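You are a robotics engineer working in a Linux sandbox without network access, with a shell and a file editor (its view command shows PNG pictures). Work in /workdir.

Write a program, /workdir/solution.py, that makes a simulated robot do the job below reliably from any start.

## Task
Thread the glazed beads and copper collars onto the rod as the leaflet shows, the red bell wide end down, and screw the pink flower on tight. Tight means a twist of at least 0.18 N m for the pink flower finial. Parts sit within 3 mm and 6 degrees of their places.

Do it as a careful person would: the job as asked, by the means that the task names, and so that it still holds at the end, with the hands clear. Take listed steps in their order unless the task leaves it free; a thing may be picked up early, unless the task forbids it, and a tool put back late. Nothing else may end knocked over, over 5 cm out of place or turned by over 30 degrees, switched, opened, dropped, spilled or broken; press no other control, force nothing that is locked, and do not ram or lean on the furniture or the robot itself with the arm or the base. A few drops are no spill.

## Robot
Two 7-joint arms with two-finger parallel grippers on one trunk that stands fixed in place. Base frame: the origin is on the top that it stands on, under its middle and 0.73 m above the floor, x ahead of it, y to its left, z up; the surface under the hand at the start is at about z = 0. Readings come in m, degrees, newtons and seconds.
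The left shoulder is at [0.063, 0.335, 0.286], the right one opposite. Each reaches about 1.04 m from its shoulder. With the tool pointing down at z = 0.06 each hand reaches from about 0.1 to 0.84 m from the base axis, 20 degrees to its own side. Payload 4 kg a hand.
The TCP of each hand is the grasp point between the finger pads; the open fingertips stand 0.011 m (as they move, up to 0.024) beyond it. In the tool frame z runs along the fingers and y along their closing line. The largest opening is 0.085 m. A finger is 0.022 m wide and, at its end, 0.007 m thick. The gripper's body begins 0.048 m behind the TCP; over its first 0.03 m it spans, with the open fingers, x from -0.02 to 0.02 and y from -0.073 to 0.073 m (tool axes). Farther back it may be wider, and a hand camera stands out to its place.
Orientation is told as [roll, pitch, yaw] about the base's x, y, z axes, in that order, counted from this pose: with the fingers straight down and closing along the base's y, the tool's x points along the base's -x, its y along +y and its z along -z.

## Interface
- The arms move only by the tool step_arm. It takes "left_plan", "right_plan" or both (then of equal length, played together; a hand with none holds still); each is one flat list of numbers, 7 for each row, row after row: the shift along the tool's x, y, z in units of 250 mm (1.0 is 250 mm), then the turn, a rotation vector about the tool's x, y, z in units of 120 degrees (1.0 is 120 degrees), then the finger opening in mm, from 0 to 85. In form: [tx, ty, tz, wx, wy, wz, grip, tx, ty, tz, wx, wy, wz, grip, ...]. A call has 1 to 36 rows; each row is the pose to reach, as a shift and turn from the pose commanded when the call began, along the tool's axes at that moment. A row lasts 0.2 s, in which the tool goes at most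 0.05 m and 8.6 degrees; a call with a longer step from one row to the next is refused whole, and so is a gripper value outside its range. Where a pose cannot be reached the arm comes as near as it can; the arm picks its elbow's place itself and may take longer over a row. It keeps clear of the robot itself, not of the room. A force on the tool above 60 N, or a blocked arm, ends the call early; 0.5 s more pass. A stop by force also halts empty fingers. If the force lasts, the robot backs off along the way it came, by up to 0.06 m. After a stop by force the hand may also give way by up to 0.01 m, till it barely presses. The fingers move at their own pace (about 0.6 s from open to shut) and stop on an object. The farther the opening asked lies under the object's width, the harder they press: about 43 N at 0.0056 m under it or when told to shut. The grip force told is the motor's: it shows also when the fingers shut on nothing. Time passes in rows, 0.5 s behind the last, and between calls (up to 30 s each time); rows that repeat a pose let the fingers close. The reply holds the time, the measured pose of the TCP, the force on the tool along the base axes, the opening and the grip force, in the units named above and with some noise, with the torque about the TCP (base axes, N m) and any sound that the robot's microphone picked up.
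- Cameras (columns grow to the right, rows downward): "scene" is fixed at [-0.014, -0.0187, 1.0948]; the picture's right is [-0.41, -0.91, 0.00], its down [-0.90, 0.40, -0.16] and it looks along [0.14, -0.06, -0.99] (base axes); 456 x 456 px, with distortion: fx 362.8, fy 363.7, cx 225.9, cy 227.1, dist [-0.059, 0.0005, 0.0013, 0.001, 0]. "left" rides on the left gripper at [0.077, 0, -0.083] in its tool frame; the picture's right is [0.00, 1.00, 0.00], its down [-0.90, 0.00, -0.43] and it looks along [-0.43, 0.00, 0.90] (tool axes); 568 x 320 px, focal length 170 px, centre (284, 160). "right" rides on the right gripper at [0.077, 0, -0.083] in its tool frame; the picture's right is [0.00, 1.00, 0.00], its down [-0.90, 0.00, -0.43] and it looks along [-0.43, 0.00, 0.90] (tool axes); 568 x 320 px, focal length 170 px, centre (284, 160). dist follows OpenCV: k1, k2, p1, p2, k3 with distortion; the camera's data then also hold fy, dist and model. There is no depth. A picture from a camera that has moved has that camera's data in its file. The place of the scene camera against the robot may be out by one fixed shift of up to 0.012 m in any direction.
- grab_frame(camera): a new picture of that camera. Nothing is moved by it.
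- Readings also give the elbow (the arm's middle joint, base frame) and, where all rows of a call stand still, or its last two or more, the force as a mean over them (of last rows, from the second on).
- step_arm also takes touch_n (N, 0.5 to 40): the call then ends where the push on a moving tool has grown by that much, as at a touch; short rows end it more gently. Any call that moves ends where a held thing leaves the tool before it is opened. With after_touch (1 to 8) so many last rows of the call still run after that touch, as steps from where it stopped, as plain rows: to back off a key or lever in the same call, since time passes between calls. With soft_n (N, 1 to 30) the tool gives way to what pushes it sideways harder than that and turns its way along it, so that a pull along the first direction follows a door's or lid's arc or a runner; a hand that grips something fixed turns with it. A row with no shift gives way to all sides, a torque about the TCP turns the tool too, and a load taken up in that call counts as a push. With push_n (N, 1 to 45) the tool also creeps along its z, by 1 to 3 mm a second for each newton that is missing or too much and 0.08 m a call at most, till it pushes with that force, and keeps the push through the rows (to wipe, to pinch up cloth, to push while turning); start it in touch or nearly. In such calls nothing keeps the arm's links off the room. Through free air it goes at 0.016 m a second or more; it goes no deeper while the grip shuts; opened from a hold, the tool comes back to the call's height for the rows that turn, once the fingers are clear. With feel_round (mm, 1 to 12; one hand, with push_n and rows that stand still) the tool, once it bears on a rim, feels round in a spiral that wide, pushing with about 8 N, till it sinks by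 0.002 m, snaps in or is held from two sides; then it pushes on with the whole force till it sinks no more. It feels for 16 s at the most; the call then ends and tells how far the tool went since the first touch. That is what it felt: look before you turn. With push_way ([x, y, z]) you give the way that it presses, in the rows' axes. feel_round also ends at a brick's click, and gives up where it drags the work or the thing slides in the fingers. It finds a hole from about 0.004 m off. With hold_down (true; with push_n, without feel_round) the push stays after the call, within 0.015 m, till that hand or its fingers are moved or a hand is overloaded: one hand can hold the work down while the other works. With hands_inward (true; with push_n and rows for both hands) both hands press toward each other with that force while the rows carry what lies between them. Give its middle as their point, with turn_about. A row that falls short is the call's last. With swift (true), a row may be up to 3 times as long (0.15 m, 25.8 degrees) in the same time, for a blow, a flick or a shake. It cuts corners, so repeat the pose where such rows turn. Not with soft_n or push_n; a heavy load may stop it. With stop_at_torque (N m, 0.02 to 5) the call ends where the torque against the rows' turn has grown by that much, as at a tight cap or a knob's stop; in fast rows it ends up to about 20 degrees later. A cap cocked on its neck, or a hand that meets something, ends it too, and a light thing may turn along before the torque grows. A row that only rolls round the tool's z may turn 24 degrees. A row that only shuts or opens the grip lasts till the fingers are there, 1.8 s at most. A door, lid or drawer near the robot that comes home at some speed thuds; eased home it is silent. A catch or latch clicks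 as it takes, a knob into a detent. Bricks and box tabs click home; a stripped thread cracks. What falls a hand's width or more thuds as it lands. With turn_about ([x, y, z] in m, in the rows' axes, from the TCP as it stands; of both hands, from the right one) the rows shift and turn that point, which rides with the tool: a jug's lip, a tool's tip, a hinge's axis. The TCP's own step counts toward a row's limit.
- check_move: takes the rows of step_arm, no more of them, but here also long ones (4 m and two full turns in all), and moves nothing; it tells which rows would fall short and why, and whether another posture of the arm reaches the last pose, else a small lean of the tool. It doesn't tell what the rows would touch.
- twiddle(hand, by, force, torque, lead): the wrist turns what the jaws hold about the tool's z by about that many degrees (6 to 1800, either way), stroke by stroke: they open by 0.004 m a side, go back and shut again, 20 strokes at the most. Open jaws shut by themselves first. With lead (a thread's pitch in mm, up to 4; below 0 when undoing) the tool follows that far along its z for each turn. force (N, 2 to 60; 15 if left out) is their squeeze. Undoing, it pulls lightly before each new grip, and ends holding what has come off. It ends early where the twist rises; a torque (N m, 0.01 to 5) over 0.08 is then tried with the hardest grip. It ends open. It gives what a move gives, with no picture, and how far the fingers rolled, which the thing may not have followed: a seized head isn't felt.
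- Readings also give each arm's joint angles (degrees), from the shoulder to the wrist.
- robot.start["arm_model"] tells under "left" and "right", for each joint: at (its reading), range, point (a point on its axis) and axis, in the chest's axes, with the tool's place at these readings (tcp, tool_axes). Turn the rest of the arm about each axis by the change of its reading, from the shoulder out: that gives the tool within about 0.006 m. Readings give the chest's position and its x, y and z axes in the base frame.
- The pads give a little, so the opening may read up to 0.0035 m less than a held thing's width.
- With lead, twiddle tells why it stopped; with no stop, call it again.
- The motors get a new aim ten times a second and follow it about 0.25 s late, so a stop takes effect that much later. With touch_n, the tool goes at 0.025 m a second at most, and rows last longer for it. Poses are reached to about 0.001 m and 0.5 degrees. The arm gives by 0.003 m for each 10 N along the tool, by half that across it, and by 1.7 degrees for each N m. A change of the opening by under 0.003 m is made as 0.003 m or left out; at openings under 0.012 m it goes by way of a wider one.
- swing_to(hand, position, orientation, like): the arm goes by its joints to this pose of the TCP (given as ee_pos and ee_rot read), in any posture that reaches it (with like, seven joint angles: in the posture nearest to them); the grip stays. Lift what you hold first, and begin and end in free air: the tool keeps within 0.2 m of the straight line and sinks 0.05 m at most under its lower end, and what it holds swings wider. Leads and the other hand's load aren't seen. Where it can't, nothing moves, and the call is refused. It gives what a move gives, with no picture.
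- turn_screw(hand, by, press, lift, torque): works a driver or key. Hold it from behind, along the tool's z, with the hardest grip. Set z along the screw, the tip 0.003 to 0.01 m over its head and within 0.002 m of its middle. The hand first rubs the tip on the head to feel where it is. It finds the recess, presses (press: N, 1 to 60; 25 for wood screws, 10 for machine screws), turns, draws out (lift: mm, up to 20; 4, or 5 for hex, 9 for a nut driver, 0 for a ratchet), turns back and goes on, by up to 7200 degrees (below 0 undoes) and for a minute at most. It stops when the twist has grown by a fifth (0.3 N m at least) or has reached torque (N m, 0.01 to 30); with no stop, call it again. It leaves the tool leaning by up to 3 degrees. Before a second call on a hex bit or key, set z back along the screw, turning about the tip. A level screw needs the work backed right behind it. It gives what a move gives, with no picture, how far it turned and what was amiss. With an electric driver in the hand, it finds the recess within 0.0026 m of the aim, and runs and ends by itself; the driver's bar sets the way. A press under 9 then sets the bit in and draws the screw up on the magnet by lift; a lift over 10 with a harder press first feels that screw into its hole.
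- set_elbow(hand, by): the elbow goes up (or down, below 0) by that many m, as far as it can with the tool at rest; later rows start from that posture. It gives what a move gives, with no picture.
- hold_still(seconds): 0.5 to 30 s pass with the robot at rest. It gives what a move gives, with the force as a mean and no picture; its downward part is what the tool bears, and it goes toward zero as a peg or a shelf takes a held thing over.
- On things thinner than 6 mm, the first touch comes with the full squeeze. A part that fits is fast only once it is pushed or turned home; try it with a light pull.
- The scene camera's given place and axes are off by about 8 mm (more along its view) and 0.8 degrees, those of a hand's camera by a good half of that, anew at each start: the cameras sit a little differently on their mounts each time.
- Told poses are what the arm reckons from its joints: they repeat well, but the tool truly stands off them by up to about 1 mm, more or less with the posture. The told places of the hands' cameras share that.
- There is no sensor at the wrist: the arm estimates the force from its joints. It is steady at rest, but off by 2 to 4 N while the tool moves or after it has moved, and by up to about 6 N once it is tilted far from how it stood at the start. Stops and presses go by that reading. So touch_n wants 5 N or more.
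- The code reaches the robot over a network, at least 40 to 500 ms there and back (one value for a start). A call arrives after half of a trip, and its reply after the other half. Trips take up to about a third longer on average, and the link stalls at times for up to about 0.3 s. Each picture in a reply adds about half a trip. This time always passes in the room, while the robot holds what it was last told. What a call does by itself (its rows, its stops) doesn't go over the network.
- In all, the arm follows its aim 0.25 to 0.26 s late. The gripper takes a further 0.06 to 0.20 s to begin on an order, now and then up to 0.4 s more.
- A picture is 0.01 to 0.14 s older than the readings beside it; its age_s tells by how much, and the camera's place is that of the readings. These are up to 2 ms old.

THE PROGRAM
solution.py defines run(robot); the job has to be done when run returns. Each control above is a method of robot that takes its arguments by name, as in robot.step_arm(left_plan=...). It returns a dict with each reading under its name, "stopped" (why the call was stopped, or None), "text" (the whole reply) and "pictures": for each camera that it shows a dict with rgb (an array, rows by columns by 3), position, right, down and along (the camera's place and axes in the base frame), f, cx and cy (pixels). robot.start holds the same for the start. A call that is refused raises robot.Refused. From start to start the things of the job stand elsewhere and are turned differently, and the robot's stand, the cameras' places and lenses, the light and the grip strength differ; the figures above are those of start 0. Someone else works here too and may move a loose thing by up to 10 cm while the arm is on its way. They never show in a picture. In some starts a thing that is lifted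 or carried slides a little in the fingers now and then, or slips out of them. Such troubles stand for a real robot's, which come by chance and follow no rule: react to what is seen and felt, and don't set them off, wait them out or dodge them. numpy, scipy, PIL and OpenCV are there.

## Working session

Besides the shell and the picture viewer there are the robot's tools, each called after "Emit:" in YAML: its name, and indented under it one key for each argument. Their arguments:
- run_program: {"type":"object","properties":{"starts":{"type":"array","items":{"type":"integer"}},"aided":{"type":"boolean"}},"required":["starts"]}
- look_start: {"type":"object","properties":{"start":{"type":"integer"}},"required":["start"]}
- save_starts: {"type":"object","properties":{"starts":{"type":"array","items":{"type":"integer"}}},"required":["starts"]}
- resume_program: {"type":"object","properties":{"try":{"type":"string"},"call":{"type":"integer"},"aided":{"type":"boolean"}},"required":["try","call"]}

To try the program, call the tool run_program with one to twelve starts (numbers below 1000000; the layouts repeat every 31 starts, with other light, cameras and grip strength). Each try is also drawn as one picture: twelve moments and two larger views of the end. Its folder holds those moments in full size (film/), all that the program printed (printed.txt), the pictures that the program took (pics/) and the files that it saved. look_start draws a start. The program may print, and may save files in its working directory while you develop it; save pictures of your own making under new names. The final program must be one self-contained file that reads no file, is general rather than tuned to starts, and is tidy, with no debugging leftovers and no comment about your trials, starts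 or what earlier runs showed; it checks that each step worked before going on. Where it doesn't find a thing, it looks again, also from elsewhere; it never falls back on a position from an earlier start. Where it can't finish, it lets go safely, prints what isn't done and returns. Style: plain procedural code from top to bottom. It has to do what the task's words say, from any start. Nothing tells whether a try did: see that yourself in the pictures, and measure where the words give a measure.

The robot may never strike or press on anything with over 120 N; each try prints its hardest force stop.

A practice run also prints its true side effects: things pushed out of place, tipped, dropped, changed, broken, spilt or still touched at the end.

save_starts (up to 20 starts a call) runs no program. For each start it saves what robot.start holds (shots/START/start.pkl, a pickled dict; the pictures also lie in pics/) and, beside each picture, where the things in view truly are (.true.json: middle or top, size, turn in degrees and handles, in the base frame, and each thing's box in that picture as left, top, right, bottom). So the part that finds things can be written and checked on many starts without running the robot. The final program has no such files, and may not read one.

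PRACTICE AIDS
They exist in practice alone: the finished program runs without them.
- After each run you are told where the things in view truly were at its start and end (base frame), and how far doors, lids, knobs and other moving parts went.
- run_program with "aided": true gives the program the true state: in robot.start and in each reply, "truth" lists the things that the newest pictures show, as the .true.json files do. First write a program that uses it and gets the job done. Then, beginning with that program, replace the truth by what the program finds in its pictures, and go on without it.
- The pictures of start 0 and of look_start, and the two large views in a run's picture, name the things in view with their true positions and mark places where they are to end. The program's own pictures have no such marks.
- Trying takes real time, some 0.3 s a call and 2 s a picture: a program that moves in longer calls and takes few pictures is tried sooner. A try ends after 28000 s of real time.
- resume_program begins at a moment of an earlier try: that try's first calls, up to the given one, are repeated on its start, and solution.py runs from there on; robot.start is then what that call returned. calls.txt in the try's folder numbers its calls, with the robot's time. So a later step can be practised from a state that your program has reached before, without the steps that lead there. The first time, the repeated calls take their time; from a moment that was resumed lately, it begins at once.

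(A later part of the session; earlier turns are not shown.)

Emit:
run_program:
  starts: [0,2,16,19,21,28]
  aided: true

```text
start 0: the program ran to its end; ended at 658 s after 293 calls; force stops 0; side effects: none; picture: runs/007_start0/film.png
truly, at the start (base frame, m): blue fluted bead middle [0.134, -0.063, 0.014], turned 145.0 degrees; copper collar middle [0.357, -0.592, 0.006], turned 58.0 degrees; yellow round bead middle [0.167, -0.316, 0.019], turned 52.0 degrees; green flat bead middle [0.378, 0.037, 0.008], turned -175.0 degrees; red bell bead middle [0.41, -0.355, 0.014], turned 19.0 degrees; white grooved bead middle [0.189, 0.235, 0.012], turned 23.0 degrees; copper collar middle [0.269, -0.368, 0.006], turned -124.0 degrees; purple barrel bead middle [0.305, -0.505, 0.013], turned -36.0 degrees; orange small bead middle [0.256, 0.062, 0.009], turned 12.0 degrees; pink flower finial middle [0.376, 0.163, 0.013], turned 114.0 degrees; totem leaflet middle [0.588, 0.111, 0.133], turned -86.0 degrees; glaze jar middle [0.645, -0.41, 0.053], turned -90.0 degrees; glaze jar middle [0.645, -0.525, 0.053], turned -104.0 degrees; glaze jar middle [0.63, -0.295, 0.053], turned -76.0 degrees; totem base middle [0.31, -0.195, 0.128], turned -90.0 degrees
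truly, at the end (base frame, m): blue fluted bead middle [0.311, -0.195, 0.046], turned -65.0 degrees; yellow round bead middle [0.31, -0.196, 0.09], turned 152.0 degrees; green flat bead middle [0.31, -0.195, 0.117], turned 155.0 degrees; red bell bead middle [0.31, -0.196, 0.15], turned 49.0 degrees; white grooved bead middle [0.31, -0.194, 0.176], turned -167.0 degrees; copper collar middle [0.31, -0.195, 0.194], turned 56.0 degrees; purple barrel bead middle [0.31, -0.195, 0.212], turned 24.0 degrees; orange small bead middle [0.31, -0.195, 0.234], turned -27.0 degrees; pink flower finial middle [0.31, -0.195, 0.257], turned 176.0 degrees
  101 -104] | left [0.31, -0.1953, 0.3594] [0.1, -0.1, 0.6] 0.0504 [  63   40   -1   37    0  102 -104] None 
    held [0.309, -0.195, 0.304] 1 err [-0.   0.2  0.5]
511 over [ 0.3103 -0.1947  0.2827] | left [0.3108, -0.1945, 0.2835] [-0.5, 0.1, -0.5] 0.0504 [  63   39   -1   53    0   87 -104] None 
512 seat 0.2495 want 0.2430 | left [0.3102, -0.1945, 0.2722] [0.8, -1.9, 1.6] 0.05 [  63   40   -1   54    0   85 -104] stopped in row 1 (left hand): the force on the tool changed by as much as was asked; the commanded pose now li 
580 twiddle 1010.0 6 [0.08, 0.06, 0.11] | left [0.3096, -0.1946, 0.2704] [0.3, -0.3, 0.1] 0.074 [ 45  47 -49  54  33  90 166] None 
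[('pink flower finial', [0.31, -0.195, 0.26], 165.0), ('totem base', [0.31, -0.195, 0.128], -90.0)]
640 twiddle 710.0 5 [0.07, -0.09, 0.14] | left [0.3098, -0.1949, 0.2685] [-0.9, 0.0, 0.4] 0.0736 [ 45  46 -47  55  32  88 157] None 
[('pink flower finial', [0.31, -0.195, 0.257], 176.0), ('totem base', [0.31, -0.195, 0.128], -90.0)]
............................................................................................................................................................................................................................................................................................................................................................................................................................................................................................................................................................................................................................................................................................................................................................................................................................................................................................................................................................................................................................................................................................................................................................................................................................................................................................................................................................................................................................................................................................................................................................

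start 2: the program ran to its end; ended at 750 s after 315 calls; force stops 0; side effects: none; picture: runs/007_start2/film.png
truly, at the start (base frame, m): blue fluted bead middle [0.408, 0.031, 0.014], turned -2.0 degrees; copper collar middle [0.172, 0.207, 0.006], turned 9.0 degrees; yellow round bead middle [0.155, -0.141, 0.019], turned -158.0 degrees; green flat bead middle [0.474, 0.292, 0.008], turned -91.0 degrees; copper collar middle [0.059, 0.1, 0.006], turned -69.0 degrees; red bell bead middle [0.009, 0.195, 0.014], turned -8.0 degrees; white grooved bead middle [0.624, 0.327, 0.012], turned 79.0 degrees; copper collar middle [0.189, 0.259, 0.006], turned 169.0 degrees; purple barrel bead middle [0.192, 0.047, 0.013], turned -167.0 degrees; orange small bead middle [0.475, 0.412, 0.009], turned 133.0 degrees; pink flower finial middle [0.312, 0.334, 0.013], turned -76.0 degrees; glaze jar middle [0.449, -0.159, 0.053], turned -121.0 degrees; glaze jar middle [0.378, -0.251, 0.053], turned -135.0 degrees; totem base middle [0.293, 0.138, 0.128], turned -135.0 degrees; glaze jar middle [0.297, -0.332, 0.053], turned -149.0 degrees; totem leaflet middle [0.708, 0.15, 0.133], turned -133.0 degrees
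truly, at the end (base frame, m): blue fluted bead middle [0.293, 0.138, 0.046], turned -18.0 degrees; yellow round bead middle [0.293, 0.138, 0.09], turned 55.0 degrees; green flat bead middle [0.294, 0.138, 0.117], turned 62.0 degrees; red bell bead middle [0.294, 0.137, 0.15], turned -125.0 degrees; white grooved bead middle [0.293, 0.138, 0.176], turned -151.0 degrees; copper collar middle [0.294, 0.137, 0.194], turned 138.0 degrees; purple barrel bead middle [0.293, 0.138, 0.212], turned -175.0 degrees; orange small bead middle [0.293, 0.137, 0.234], turned -97.0 degrees; pink flower finial middle [0.293, 0.138, 0.257], turned 102.0 degrees
[ 39  -1   0  98   0  83 -99] | left [0.2925, 0.1375, 0.3599] [-0.6, -0.4, -1.7] 0.0492 [ 50  -1  10  98   0  83 -99] None 
    held [0.293, 0.139, 0.304] 0 err [ 1.  -0.4  0.7]
605 over [0.2927 0.1378 0.2822] | left [0.2925, 0.1375, 0.2824] [1.2, -0.1, -0.6] 0.0492 [ 49   0   9 110   0  68 -98] None 
606 seat 0.2505 want 0.2430 | left [0.2935, 0.1369, 0.2727] [-0.6, -1.1, 0.8] 0.0492 [ 48   1   9 111   0  66 -98] stopped in row 1 (left hand): the force on the tool changed by as much as was asked; the commanded pose now li 
672 twiddle 970.0 6 [0.04, -0.01, 0.01] | left [0.2941, 0.1378, 0.2693] [-0.3, -1.0, -0.6] 0.0728 [ 22   2 -17 111   1  66 148] None 
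[('pink flower finial', [0.293, 0.138, 0.26], 97.0), ('totem base', [0.293, 0.138, 0.128], -135.0)]
733 twiddle 720.0 5 [0.13, 0.05, 0.15] | left [0.2938, 0.1379, 0.2665] [-0.3, -1.2, -1.2] 0.0724 [ 17   3 -23 111   1  65 148] None 
[('pink flower finial', [0.293, 0.138, 0.257], 102.0), ('totem base', [0.293, 0.138, 0.128], -135.0)]
............................................................................................................................................................................................................................................................................................................................................................................................................................................................................................................................................................................................................................................................................................................................................................................................................................................................................................................................................................................................................................................................................................................................................................................................................................................................................................................................................................................................................................................................................................................................................................

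start 16: the program ran to its end; ended at 707 s after 318 calls; force stops 0; side effects: none; picture: runs/007_start16/film.png
truly, at the start (base frame, m): blue fluted bead middle [0.463, 0.232, 0.014], turned 124.0 degrees; copper collar middle [0.201, -0.142, 0.006], turned -108.0 degrees; yellow round bead middle [0.07, -0.058, 0.019], turned -140.0 degrees; green flat bead middle [0.566, 0.268, 0.008], turned -144.0 degrees; copper collar middle [0.146, -0.192, 0.006], turned -33.0 degrees; red bell bead middle [0.161, -0.022, 0.014], turned 175.0 degrees; white grooved bead middle [0.309, 0.313, 0.012], turned -169.0 degrees; copper collar middle [0.011, 0.092, 0.006], turned -34.0 degrees; purple barrel bead middle [0.277, -0.082, 0.013], turned -40.0 degrees; orange small bead middle [0.572, 0.473, 0.009], turned 58.0 degrees; pink flower finial middle [0.55, 0.378, 0.013], turned 22.0 degrees; glaze jar middle [0.449, -0.159, 0.053], turned -121.0 degrees; totem base middle [0.293, 0.138, 0.128], turned -135.0 degrees; glaze jar middle [0.378, -0.251, 0.053], turned -135.0 degrees; totem leaflet middle [0.686, 0.115, 0.133], turned -134.0 degrees; glaze jar middle [0.297, -0.332, 0.053], turned -149.0 degrees
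truly, at the end (base frame, m): blue fluted bead middle [0.293, 0.137, 0.046], turned -109.0 degrees; yellow round bead middle [0.293, 0.138, 0.09], turned 109.0 degrees; green flat bead middle [0.293, 0.138, 0.117], turned -52.0 degrees; red bell bead middle [0.293, 0.138, 0.15], turned 31.0 degrees; white grooved bead middle [0.293, 0.137, 0.176], turned -3.0 degrees; copper collar middle [0.293, 0.138, 0.194], turned 136.0 degrees; purple barrel bead middle [0.293, 0.139, 0.212], turned 30.0 degrees; orange small bead middle [0.293, 0.138, 0.234], turned -177.0 degrees; pink flower finial middle [0.293, 0.138, 0.257], turned -168.0 degrees
od True 60 [ 39  -1   0  98   0  83 -99] | left [0.2925, 0.1379, 0.3606] [2.1, 0.9, -0.1] 0.0468 [ 31  -1  -7  98   0  83 -98] None 
    held [0.293, 0.137, 0.304] 1 err [0.1 0.  0.9]
561 over [0.293  0.1381 0.2836] | left [0.2931, 0.1375, 0.2836] [1.7, 1.2, -0.5] 0.0468 [ 31   1  -8 109   0  68 -99] None 
563 seat 0.2502 want 0.2430 | left [0.2934, 0.1377, 0.2738] [0.9, 0.9, 1.0] 0.0468 [ 31   2  -8 110   0  67 -99] stopped in row 1 (left hand): the force on the tool changed by as much as was asked; the commanded pose now li 
628 twiddle 970.0 6 [-0.35, 0.0, 0.02] | left [0.2934, 0.138, 0.2705] [0.3, 1.0, -0.2] 0.0699 [ 17   2 -21 111   0  66 151] None 
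[('pink flower finial', [0.293, 0.138, 0.26], -168.0), ('totem base', [0.293, 0.138, 0.128], -135.0)]
690 twiddle 720.0 5 [-0.23, 0.11, 0.1] | left [0.2943, 0.1378, 0.2688] [0.9, 0.5, -1.4] 0.0699 [ 14   3 -25 111   0  66 150] None 
[('pink flower finial', [0.293, 0.138, 0.257], -168.0), ('totem base', [0.293, 0.138, 0.128], -135.0)]
............................................................................................................................................................................................................................................................................................................................................................................................................................................................................................................................................................................................................................................................................................................................................................................................................................................................................................................................................................................................................................................................................................................................................................................................................................................................................................................................................................................................................................................................................................................................................................

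start 19: the program ran to its end; ended at 703 s after 322 calls; force stops 0; side effects: none; picture: runs/007_start19/film.png
truly, at the start (base frame, m): blue fluted bead middle [0.367, -0.314, 0.014], turned 152.0 degrees; copper collar middle [0.112, 0.141, 0.006], turned -101.0 degrees; yellow round bead middle [0.278, 0.17, 0.019], turned -171.0 degrees; green flat bead middle [0.489, -0.081, 0.008], turned -77.0 degrees; copper collar middle [0.179, 0.007, 0.006], turned 172.0 degrees; red bell bead middle [-0.007, 0.156, 0.014], turned -117.0 degrees; white grooved bead middle [0.697, -0.268, 0.012], turned 15.0 degrees; copper collar middle [0.053, -0.117, 0.006], turned 73.0 degrees; purple barrel bead middle [0.094, 0.219, 0.013], turned 145.0 degrees; orange small bead middle [0.148, -0.215, 0.009], turned -35.0 degrees; pink flower finial middle [0.442, -0.259, 0.013], turned -26.0 degrees; totem leaflet middle [0.31, -0.518, 0.133], turned 138.0 degrees; totem base middle [0.279, -0.081, 0.128], turned 135.0 degrees
truly, at the end (base frame, m): blue fluted bead middle [0.28, -0.081, 0.046], turned -118.0 degrees; yellow round bead middle [0.279, -0.082, 0.09], turned -40.0 degrees; green flat bead middle [0.28, -0.082, 0.117], turned 23.0 degrees; red bell bead middle [0.279, -0.081, 0.15], turned -166.0 degrees; white grooved bead middle [0.279, -0.081, 0.176], turned -155.0 degrees; copper collar middle [0.279, -0.081, 0.194], turned -107.0 degrees; purple barrel bead middle [0.279, -0.081, 0.212], turned 145.0 degrees; orange small bead middle [0.279, -0.081, 0.234], turned -5.0 degrees; pink flower finial middle [0.279, -0.081, 0.257], turned -123.0 degrees; totem leaflet middle [0.31, -0.518, 0.133], turned 138.0 degrees
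3 101] | right [0.2794, -0.0811, 0.3598] [-0.4, -0.2, -1.7] 0.048 [ 41   2  -6  94   0  83 100] None 
    held [0.279, -0.082, 0.304] 1 err [-0.2 -0.9  0.7]
562 over [ 0.2789 -0.0813  0.283 ] | right [0.2777, -0.081, 0.2822] [-0.5, 0.2, 0.3] 0.048 [ 46   5  -2 106   0  68 101] None 
563 seat 0.2502 want 0.2430 | right [0.2788, -0.0807, 0.2732] [-0.6, 2.8, 0.5] 0.0472 [ 46   5  -2 107   0  66 101] stopped in row 1 (right hand): the force on the tool changed by as much as was asked; the commanded pose now l 
629 twiddle 980.0 6 [0.0, -0.09, 0.04] | right [0.2793, -0.081, 0.2691] [-0.3, -0.2, -0.5] 0.07 [  43    5   -4  108    0   65 -158] None 
[('pink flower finial', [0.279, -0.081, 0.26], -133.0), ('totem base', [0.279, -0.081, 0.128], 135.0)]
689 twiddle 710.0 5 [-0.06, -0.05, -0.06] | right [0.2793, -0.0811, 0.2676] [0.1, 0.5, -0.7] 0.07 [  39    6   -9  107    1   65 -149] None 
[('pink flower finial', [0.279, -0.081, 0.257], -123.0), ('totem base', [0.279, -0.081, 0.128], 135.0)]
.........................................................................................................................................................................................................................................................................................................................................................................................................................................................................................................................................................................................................................................................................................................................................................................................................................................................................................................................................................................................................................................................................................................................................................................................................................................................................................................................................................................................................................................................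...................................................................................................

start 21: the program ran to its end; ended at 760 s after 345 calls; force stops 0; side effects: none; picture: runs/007_start21/film.png
truly, at the start (base frame, m): blue fluted bead middle [0.262, 0.338, 0.014], turned 134.0 degrees; copper collar middle [0.157, 0.275, 0.006], turned -19.0 degrees; yellow round bead middle [0.014, 0.114, 0.019], turned -140.0 degrees; green flat bead middle [0.581, 0.381, 0.008], turned 165.0 degrees; copper collar middle [0.073, 0.027, 0.006], turned 163.0 degrees; red bell bead middle [0.164, -0.068, 0.014], turned 13.0 degrees; white grooved bead middle [0.339, 0.281, 0.012], turned 120.0 degrees; copper collar middle [0.23, -0.11, 0.006], turned 25.0 degrees; purple barrel bead middle [0.35, -0.024, 0.013], turned -75.0 degrees; orange small bead middle [0.207, 0.236, 0.009], turned -178.0 degrees; pink flower finial middle [0.45, 0.205, 0.013], turned 43.0 degrees; glaze jar middle [0.449, -0.159, 0.053], turned -121.0 degrees; totem base middle [0.293, 0.138, 0.128], turned -135.0 degrees; glaze jar middle [0.378, -0.251, 0.053], turned -135.0 degrees; totem leaflet middle [0.708, 0.165, 0.133], turned -136.0 degrees; glaze jar middle [0.297, -0.332, 0.053], turned -149.0 degrees
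truly, at the end (base frame, m): blue fluted bead middle [0.293, 0.138, 0.046], turned -56.0 degrees; yellow round bead middle [0.293, 0.138, 0.09], turned 37.0 degrees; green flat bead middle [0.293, 0.137, 0.117], turned -77.0 degrees; red bell bead middle [0.293, 0.138, 0.15], turned -127.0 degrees; white grooved bead middle [0.293, 0.137, 0.176], turned -81.0 degrees; copper collar middle [0.294, 0.138, 0.194], turned 74.0 degrees; purple barrel bead middle [0.294, 0.137, 0.212], turned -49.0 degrees; orange small bead middle [0.293, 0.137, 0.234], turned -177.0 degrees; pink flower finial middle [0.293, 0.138, 0.257], turned -168.0 degrees
ue 60 [ 39  -1   0  98   0  83 -99] | left [0.2931, 0.1382, 0.3602] [2.3, -1.4, 2.4] 0.0466 [ 31  -1  -7  97   0  83 -98] None 
    held [0.294, 0.139, 0.304] 1 err [ 0.9  0.4 -0.4]
615 over [0.2928 0.1384 0.2835] | left [0.2931, 0.1385, 0.2837] [0.2, -0.8, 3.5] 0.0466 [ 31   1  -7 109   0  68 -99] None 
617 seat 0.2499 want 0.2430 | left [0.2928, 0.1383, 0.2734] [1.2, -1.3, 4.6] 0.0466 [ 31   2  -7 111   0  67 -99] stopped in row 1 (left hand): the force on the tool changed by as much as was asked; the commanded pose now li 
682 twiddle 970.0 6 [-0.05, 0.45, -0.04] | left [0.293, 0.1382, 0.2692] [2.7, 0.0, 1.8] 0.0703 [ 17   3 -21 111   0  66 150] None 
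[('pink flower finial', [0.293, 0.138, 0.26], -168.0), ('totem base', [0.293, 0.138, 0.128], -135.0)]
742 twiddle 720.0 5 [0.15, 0.36, -0.16] | left [0.2928, 0.138, 0.2664] [1.6, -1.1, 1.8] 0.0703 [ 14   3 -26 111   1  66 149] None 
[('pink flower finial', [0.293, 0.138, 0.257], -168.0), ('totem base', [0.293, 0.138, 0.128], -135.0)]
............................................................................................................................................................................................................................................................................................................................................................................................................................................................................................................................................................................................................................................................................................................................................................................................................................................................................................................................................................................................................................................................................................................................................................................................................................................................................................................................................................................................................................................................................................................................................................

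start 28: the program ran to its end; ended at 763 s after 317 calls; force stops 0; side effects: none; picture: runs/007_start28/film.png
truly, at the start (base frame, m): blue fluted bead middle [0.363, -0.041, 0.014], turned 83.0 degrees; copper collar middle [-0.017, -0.216, 0.006], turned 15.0 degrees; yellow round bead middle [0.412, -0.125, 0.019], turned -22.0 degrees; green flat bead middle [0.189, 0.294, 0.008], turned 133.0 degrees; copper collar middle [0.393, -0.237, 0.006], turned 78.0 degrees; red bell bead middle [-0.033, -0.329, 0.014], turned 19.0 degrees; white grooved bead middle [0.303, 0.218, 0.012], turned -100.0 degrees; copper collar middle [0.157, 0.054, 0.006], turned -11.0 degrees; orange small bead middle [0.149, 0.177, 0.009], turned -110.0 degrees; pink flower finial middle [0.007, 0.152, 0.013], turned 139.0 degrees; totem leaflet middle [0.499, 0.237, 0.133], turned -92.0 degrees; glaze jar middle [0.545, -0.31, 0.053], turned -90.0 degrees; glaze jar middle [0.53, -0.195, 0.053], turned -76.0 degrees; glaze jar middle [0.545, -0.425, 0.053], turned -104.0 degrees; totem base middle [0.21, -0.095, 0.128], turned -90.0 degrees
truly, at the end (base frame, m): blue fluted bead middle [0.209, -0.095, 0.046], turned -96.0 degrees; yellow round bead middle [0.209, -0.095, 0.09], turned -173.0 degrees; green flat bead middle [0.211, -0.094, 0.117], turned 179.0 degrees; red bell bead middle [0.21, -0.094, 0.15], turned 179.0 degrees; white grooved bead middle [0.209, -0.095, 0.176], turned 51.0 degrees; copper collar middle [0.211, -0.095, 0.194], turned 28.0 degrees; purple barrel bead middle [0.21, -0.094, 0.212], turned 171.0 degrees; orange small bead middle [0.21, -0.094, 0.234], turned -80.0 degrees; pink flower finial middle [0.21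, -0.095, 0.257], turned 50.0 degrees
0 101   0  83 102] | right [0.2107, -0.0951, 0.3602] [0.2, 0.7, -1.1] 0.0508 [ 58  -4   1 101   0  83 102] None 
    held [0.21, -0.095, 0.304] 0 err [ 0.2  0.3 -0.3]
619 over [ 0.21   -0.0948  0.2834] | right [0.2101, -0.0949, 0.2833] [2.4, 0.9, -1.7] 0.0508 [ 57  -2   0 113   0  68 102] None 
621 seat 0.2501 want 0.2430 | right [0.21, -0.0949, 0.2735] [1.2, 0.8, 0.3] 0.0508 [ 56  -1   0 114   0  66 102] stopped in row 1 (right hand): the force on the tool changed by as much as was asked; the commanded pose now l 
686 twiddle 970.0 6 [-0.19, 0.12, 0.08] | right [0.2099, -0.0948, 0.269] [1.2, 1.2, -0.9] 0.0747 [  33    0  -23  114    0   66 -147] None 
[('pink flower finial', [0.21, -0.095, 0.26], 50.0), ('totem base', [0.21, -0.095, 0.128], -90.0)]
747 twiddle 720.0 5 [-0.07, 0.32, 0.1] | right [0.2101, -0.0955, 0.267] [1.0, 0.6, -0.3] 0.0747 [  29    0  -27  115    0   65 -147] None 
[('pink flower finial', [0.21, -0.095, 0.257], 50.0), ('totem base', [0.21, -0.095, 0.128], -90.0)]
...................................................................................................................................................................................................................................................................................................................................................................................................................................................................................................................................................................................................................................................................................................................................................................................................................................................................................................................................................................................................................................................................................................................................................................................................................................................................................................................................................................................................................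.........................................................................................................................................
```

```bash
cd /workdir; ls; ls src work runs; wc -l src/* work/*.py; cat src/a_head.py
```

```text
pics
runs
shots
solution.py
src
start0
work
runs:
003_start0
004_start0
005_start0
006_start0
006_start16
006_start19
006_start21
006_start27
006_start28
007_start0
007_start16
007_start19
007_start2
007_start21
007_start28

src:
a_head.py
b_geom.py
d_motion.py

work:
a.png
aided_task.py
allt.pkl
b.png
evalplan.py
hand.py
lay.png
lay.py
lib0.py
mast.py
mont.py
ov.py
rect.py
scenes0.png
scenes1.png
scenes2.png
truthjob.py
   45 src/a_head.py
  205 src/b_geom.py
  116 src/d_motion.py
  116 work/aided_task.py
   14 work/evalplan.py
   19 work/hand.py
   35 work/lay.py
   34 work/lib0.py
   20 work/mast.py
   14 work/mont.py
   15 work/ov.py
   11 work/rect.py
   20 work/truthjob.py
  664 total
"""Build the ceramic totem: thread the beads and collars in the leaflet's order, screw the flower on.

The hand cameras find the parts. Each bead is held with the hand leaning over, so that the rod
passes beside the gripper and the bead is guided all the way down instead of being let fall.
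Lengths are in m and angles in degrees; places are in the base frame unless said otherwise.
"""
import cv2
import numpy as np
from scipy import ndimage
from scipy.optimize import least_squares
from scipy.spatial.transform import Rotation

# The leaflet's steps, from the base up.
ORDER = ["blue", "collar", "yellow", "green", "collar", "red", "white", "collar", "purple",
         "orange", "flower"]

# Width, height, and the height at which the pads should bear.
SIZE = {"blue": (0.056, 0.028, 0.014), "collar": (0.021, 0.011, 0.008),
        "yellow": (0.048, 0.038, 0.019), "green": (0.056, 0.016, 0.008),
        "red": (0.052, 0.028, 0.006), "white": (0.042, 0.024, 0.012),
        "purple": (0.044, 0.026, 0.013), "orange": (0.036, 0.018, 0.009),
        "flower": (0.051, 0.026, 0.014)}
BASE_RADIUS, BASE_TOP, ROD_RADIUS, ROD_TOP = 0.09, 0.032, 0.005, 0.256
TALLEST = 0.27              # nothing on the table is higher

HANDS = ("left", "right")
SIDE = {"left": 1.0, "right": -1.0}
SHOULDER = np.array([0.06, 0.33, 0.286])        # the left one; the right arm is its mirror image
UPPER_ARM, FOREARM, WRIST_TO_TCP = 0.4208, 0.3143, 0.3095
JOINT_LIMITS = np.array([175.0, 126.0, 175.0, 145.0, 175.0, 117.0, 175.0])
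UP = np.array([0.0, 0.0, 1.0])

LEAN = 35.0                 # with this lean of the hand the rod passes beside it
TIP_GAP = 0.002             # fingertips above whatever the part stands on
SPARE_OPENING = 0.016       # jaws wider than the part on the way in
HOVER = 0.075               # height above the grip from which a part is looked at
TRAVEL_Z = 0.36             # height of the TCP between places

MAP_CELL, MAP_CORNER, MAP_SHAPE = 0.005, np.array([-0.4, -0.9]), (270, 360)

# Poses (x, y, z, azimuth, lean) of the left hand; the right one takes their mirror images.
PARKED = (0.20, 0.58, 0.42, 60, -5)
MIDWAY = (0.42, 0.25, 0.42, 0, 0)
SURVEY = [(0.45, 0.33, 0.42, 140, -12), (0.36, 0.14, 0.44, -75, -12), (0.24, 0.13, 0.42, 0, -8),
          (0.36, 0.26, 0.36, 60, 30), PARKED]
```

```bash
cd /workdir; cat src/b_geom.py
```

```text
# ---------------------------------------------------------------- hand and arm geometry

def outward(azimuth):
    """The level unit vector at this angle from the base's x."""
    return np.array([np.cos(np.radians(azimuth)), np.sin(np.radians(azimuth)), 0.0])


def aim(azimuth, lean):
    """Tool axes (columns) with the camera toward the azimuth and the wrist leaning that way."""
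    sin, cos = np.sin(np.radians(lean)), np.cos(np.radians(lean))
    x = cos * outward(azimuth) - sin * UP
    z = -sin * outward(azimuth) - cos * UP
    return np.column_stack([x, np.cross(z, x), z])


def bearing(hand, point):
    """The direction in which a point lies from the hand's shoulder."""
    return np.degrees(np.arctan2(point[1] - SIDE[hand] * SHOULDER[1], point[0] - SHOULDER[0]))


def fingertip(opening):
    """How far the fingertips stand beyond the TCP: they swing on an arc."""
    return np.sqrt(0.05715 ** 2 - (opening / 2 - 0.0057) ** 2) - 0.03287


def pad_point(width, height, lean):
    """Where on the pads (tool frame) a thing is held that is widest at this height."""
    sin, cos = np.sin(np.radians(lean)), np.cos(np.radians(lean))
    room = height - TIP_GAP
    x = np.sign(sin) * max(0.0, 0.011 - room / max(2 * abs(sin), 1e-6))
    return np.array([x, 0.0, fingertip(width) - (room - (0.011 - abs(x)) * abs(sin)) / cos])


def box_points(x, y, z, spacing):
    """Points that fill a box given by its three ranges."""
    ticks = [np.linspace(a, b, int(np.ceil(abs(b - a) / spacing)) + 1) for a, b in (x, y, z)]
    return np.stack(np.meshgrid(*ticks), -1).reshape(-1, 3)


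def hand_points(opening, width):
    """Points (tool frame) on the hand while it shuts from an opening to a width."""
    inner, outer, tip = width / 2, opening / 2, fingertip(width)
    finger = np.vstack([
        box_points((-0.011, 0.011), (inner, outer + 0.007), (tip - 0.018, tip), 0.009),
        box_points((-0.011, 0.011), (inner, outer + 0.013), (tip - 0.04, tip - 0.018), 0.012),
        box_points((-0.016, 0.016), (inner, outer + 0.03), (-0.04, -0.022), 0.02),
        box_points((-0.02, 0.02), (0.0, 0.07), (-0.09, -0.05), 0.02)])
    turn = np.radians(np.arange(0, 360, 30))
    wrist = [np.column_stack([r * np.cos(turn), r * np.sin(turn), np.full(12, -back)])
             for back, r in ((0.1, 0.04), (0.13, 0.04), (0.16, 0.04), (0.19, 0.04), (0.22, 0.046),
                             (0.25, 0.05), (0.28, 0.06), (0.31, 0.065), (0.35, 0.05))]
    camera = box_points((0.067, 0.098), (-0.014, 0.014), (-0.115, -0.085), 0.016)
    socket = box_points((-0.053, -0.04), (-0.018, 0.018), (-0.12, -0.085), 0.02)
    module = box_points((0.04, 0.082), (-0.048, 0.048), (-0.172, -0.135), 0.025)
    return np.vstack([finger, finger * [1, -1, 1], camera, socket, module] + wrist)


def zyz_angles(frames):
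    """The turns about z, y and z (the middle one positive) that make up these frames."""
    first = np.arctan2(frames[:, 1, 2], frames[:, 0, 2])
    middle = np.arccos(np.clip(frames[:, 2, 2], -1, 1))
    last = np.arctan2(frames[:, 2, 1], -frames[:, 2, 0])
    return np.degrees([first, middle, last])


def wrap(angle):
    return (angle + 180.0) % 360.0 - 180.0


def unit(vectors):
    return vectors / np.maximum(np.linalg.norm(vectors, axis=-1, keepdims=True), 1e-12)


def postures(hand, places, axes, swivel):
    """Joint angles, elbows and wrists for TCP places, the elbow swung from upright by swivel."""
    mirror = np.array([1.0, SIDE[hand], 1.0])
    axes = axes * np.outer(mirror, mirror)
    wrist = places * mirror - WRIST_TO_TCP * axes[:, 2]
    span = np.linalg.norm(wrist - SHOULDER, axis=1, keepdims=True)
    line = (wrist - SHOULDER) / span
    above = unit(UP - line * line[:, 2:])
    swung = np.cos(np.radians(swivel)) * above + np.sin(np.radians(swivel)) * np.cross(line, above)
    cos = np.clip((UPPER_ARM ** 2 + span ** 2 - FOREARM ** 2) / (2 * UPPER_ARM * span), -1, 1)
    upper = cos * line + np.sqrt(1 - cos ** 2) * swung
    elbow = SHOULDER + UPPER_ARM * upper
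    fore = unit(wrist - elbow)
    hinge = np.cross(swung, line)
    j1, j2, j3 = zyz_angles(np.stack([np.cross(hinge, upper), hinge, upper], -1))
    back = np.abs(j3) > 90
    j1, j2, j3 = wrap(j1 + 180 * back), np.where(back, -j2, j2), wrap(j3 + 180 * back)
    j4 = np.degrees(np.arccos(np.clip(np.sum(upper * fore, 1), -1, 1)))
    j5, j6, j7 = zyz_angles(np.stack([np.cross(hinge, fore), hinge, fore], 1) @ (axes * [-1, -1, 1]))
    return np.column_stack([-j1, j2, j3, j4, j5, j6, j7]), elbow * mirror, wrist * mirror


# ---------------------------------------------------------------- clearances

def gap_to_cylinder(points, centre, radius, top):
    """Distance of points from an upright cylinder that stands on the table."""
    side = np.hypot(points[..., 0] - centre[0], points[..., 1] - centre[1]) - radius
    over = points[..., 2] - top
    return np.where((side > 0) & (over > 0), np.hypot(side, over), np.maximum(side, over))


def gap_to_box(points, low, high):
    beyond = np.maximum(np.array(low) - points, points - np.array(high))
    return np.linalg.norm(np.maximum(beyond, 0), axis=-1) + np.minimum(beyond.max(-1), 0)


def gap_to_rod(points, start, end, radius):
    start, along = np.array(start), np.array(end) - np.array(start)
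    share = np.clip((points - start) @ along / (along @ along), 0, 1)
    return np.linalg.norm(points - start - share[..., None] * along, axis=-1) - radius


def gap_to_trunk(points):
    """Distance from the robot's fixed pieces: the camera mast and the two arm columns."""
    folded = np.stack([points[..., 0], np.abs(points[..., 1]), points[..., 2]], -1)
    return np.min([gap_to_cylinder(points, (0, 0), 0.051, 0.06),
                   gap_to_box(points, (-0.13, -0.027, 0.06), (0.072, 0.027, 0.098)),
                   gap_to_rod(points, (-0.01, 0, 0.09), (-0.16, 0, 0.75), 0.02),
                   gap_to_cylinder(folded, SHOULDER, 0.047, 0.2),
                   gap_to_rod(folded, SHOULDER - 0.06 * UP, SHOULDER, 0.065),
                   gap_to_box(folded, (0.0, 0.3, 0.0), (0.06, 0.36, 0.09))], axis=0)


def map_cells(points):
    """The map's row and column under each point."""
    cells = np.rint((points[..., :2] - MAP_CORNER) / MAP_CELL).astype(int)
    return tuple(np.moveaxis(np.clip(cells, 0, np.array(MAP_SHAPE) - 1), -1, 0))


def gap_to_room(job, points, but=None):
    """Distance from the totem, the loose parts (but one) and the tall things on the map."""
    gaps = [gap_to_cylinder(points, job["rod"], BASE_RADIUS, BASE_TOP),
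            gap_to_cylinder(points, job["rod"], 0.03, TALLEST),
            np.maximum(job["room"][map_cells(points)], points[..., 2] - TALLEST)]
    for part in job["parts"]:
        if part is not but:
            width, height, _ = SIZE[part["kind"]]
            gaps.append(gap_to_cylinder(points, part["at"], width / 2,
                                        part["at"][2] + height / 2))
    return np.min(gaps, axis=0)


def best_posture(hand, places, axes):
    """The strain of the easiest way for the arm to follow these places, and its joint angles."""
    best = (np.inf, None)
    for swivel in (0, -25, 25, -50, 50):
        joints, elbows, wrists = postures(hand, places, axes, swivel)
        spare = JOINT_LIMITS - np.abs(joints)
        if spare.min() < 2 or joints[:, 3].min() < 15:
            continue
        if len(places) > 1 and np.abs(np.diff(joints[:, 4:], axis=0)).max() > 70:
            continue
        shoulder = SHOULDER * [1, SIDE[hand], 1]
        share = np.linspace(0, 1, 6)[:, None, None]
        links = np.vstack([elbows + share * (wrists - elbows),
                           elbows + 0.5 * share * (shoulder - elbows)])
        room = gap_to_trunk(links).min() - 0.05
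        if room < 0 or elbows[:, 2].min() < TALLEST + 0.08:
            continue
        strain = (abs(swivel) / 50 + np.sum(np.maximum(0, 1 - spare.min(0) / 20) ** 2) * 2
                  + max(0, 1 - joints[:, 5].min() / 30) + max(0, 1 - joints[:, 3].min() / 45)
                  + max(0, 1 - room / 0.04))
        if strain < best[0]:
            best = (strain, joints)
    return best


def way_out(grip_at, azimuth, slant):
    """The TCP's places from a grip up to the travel height, backing off at first by slant."""
    hover = grip_at + HOVER * UP + slant * outward(azimuth)
    top = np.array([hover[0], hover[1], TRAVEL_Z])
    return np.array([grip_at, (grip_at + hover) / 2] + list(np.linspace(hover, top, 5)))


def plan_grips(job, part, leans, azimuths=range(0, 360, 10), hands=HANDS):
    """Ways to take a part (or put it) where it is said to be, the safest first."""
    width, height, bears = SIZE[part["kind"]]
    shape = hand_points(width + SPARE_OPENING, width)
    contact = np.array([part["at"][0], part["at"][1], part["at"][2] - height / 2 + bears])
    grips = []
    for lean in leans:
        for azimuth in azimuths:
            axes = aim(azimuth, lean)
            grip_at = contact - axes @ pad_point(width, bears, lean)
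            for slant in (0.0, 0.05):
                way = way_out(grip_at, azimuth, slant)
                points = way[:, None] + shape @ axes.T
                gap = min(gap_to_room(job, points[:5], part).min(),
                          gap_to_trunk(points).min() - 0.002)
                if gap < 0.002:
                    continue
                for hand in hands:
                    strain, joints = best_posture(hand, way, axes)
                    if joints is not None:
                        cost = strain + 4 * max(0, 1 - gap / 0.02) ** 2 + 10 * slant
                        grips.append({"hand": hand, "azimuth": azimuth, "lean": lean, "axes": axes,
                                      "way": way, "joints": joints[-1], "gap": gap, "cost": cost})
                if gap > 0.02:
                    break
    return sorted(grips, key=lambda grip: grip["cost"])
```

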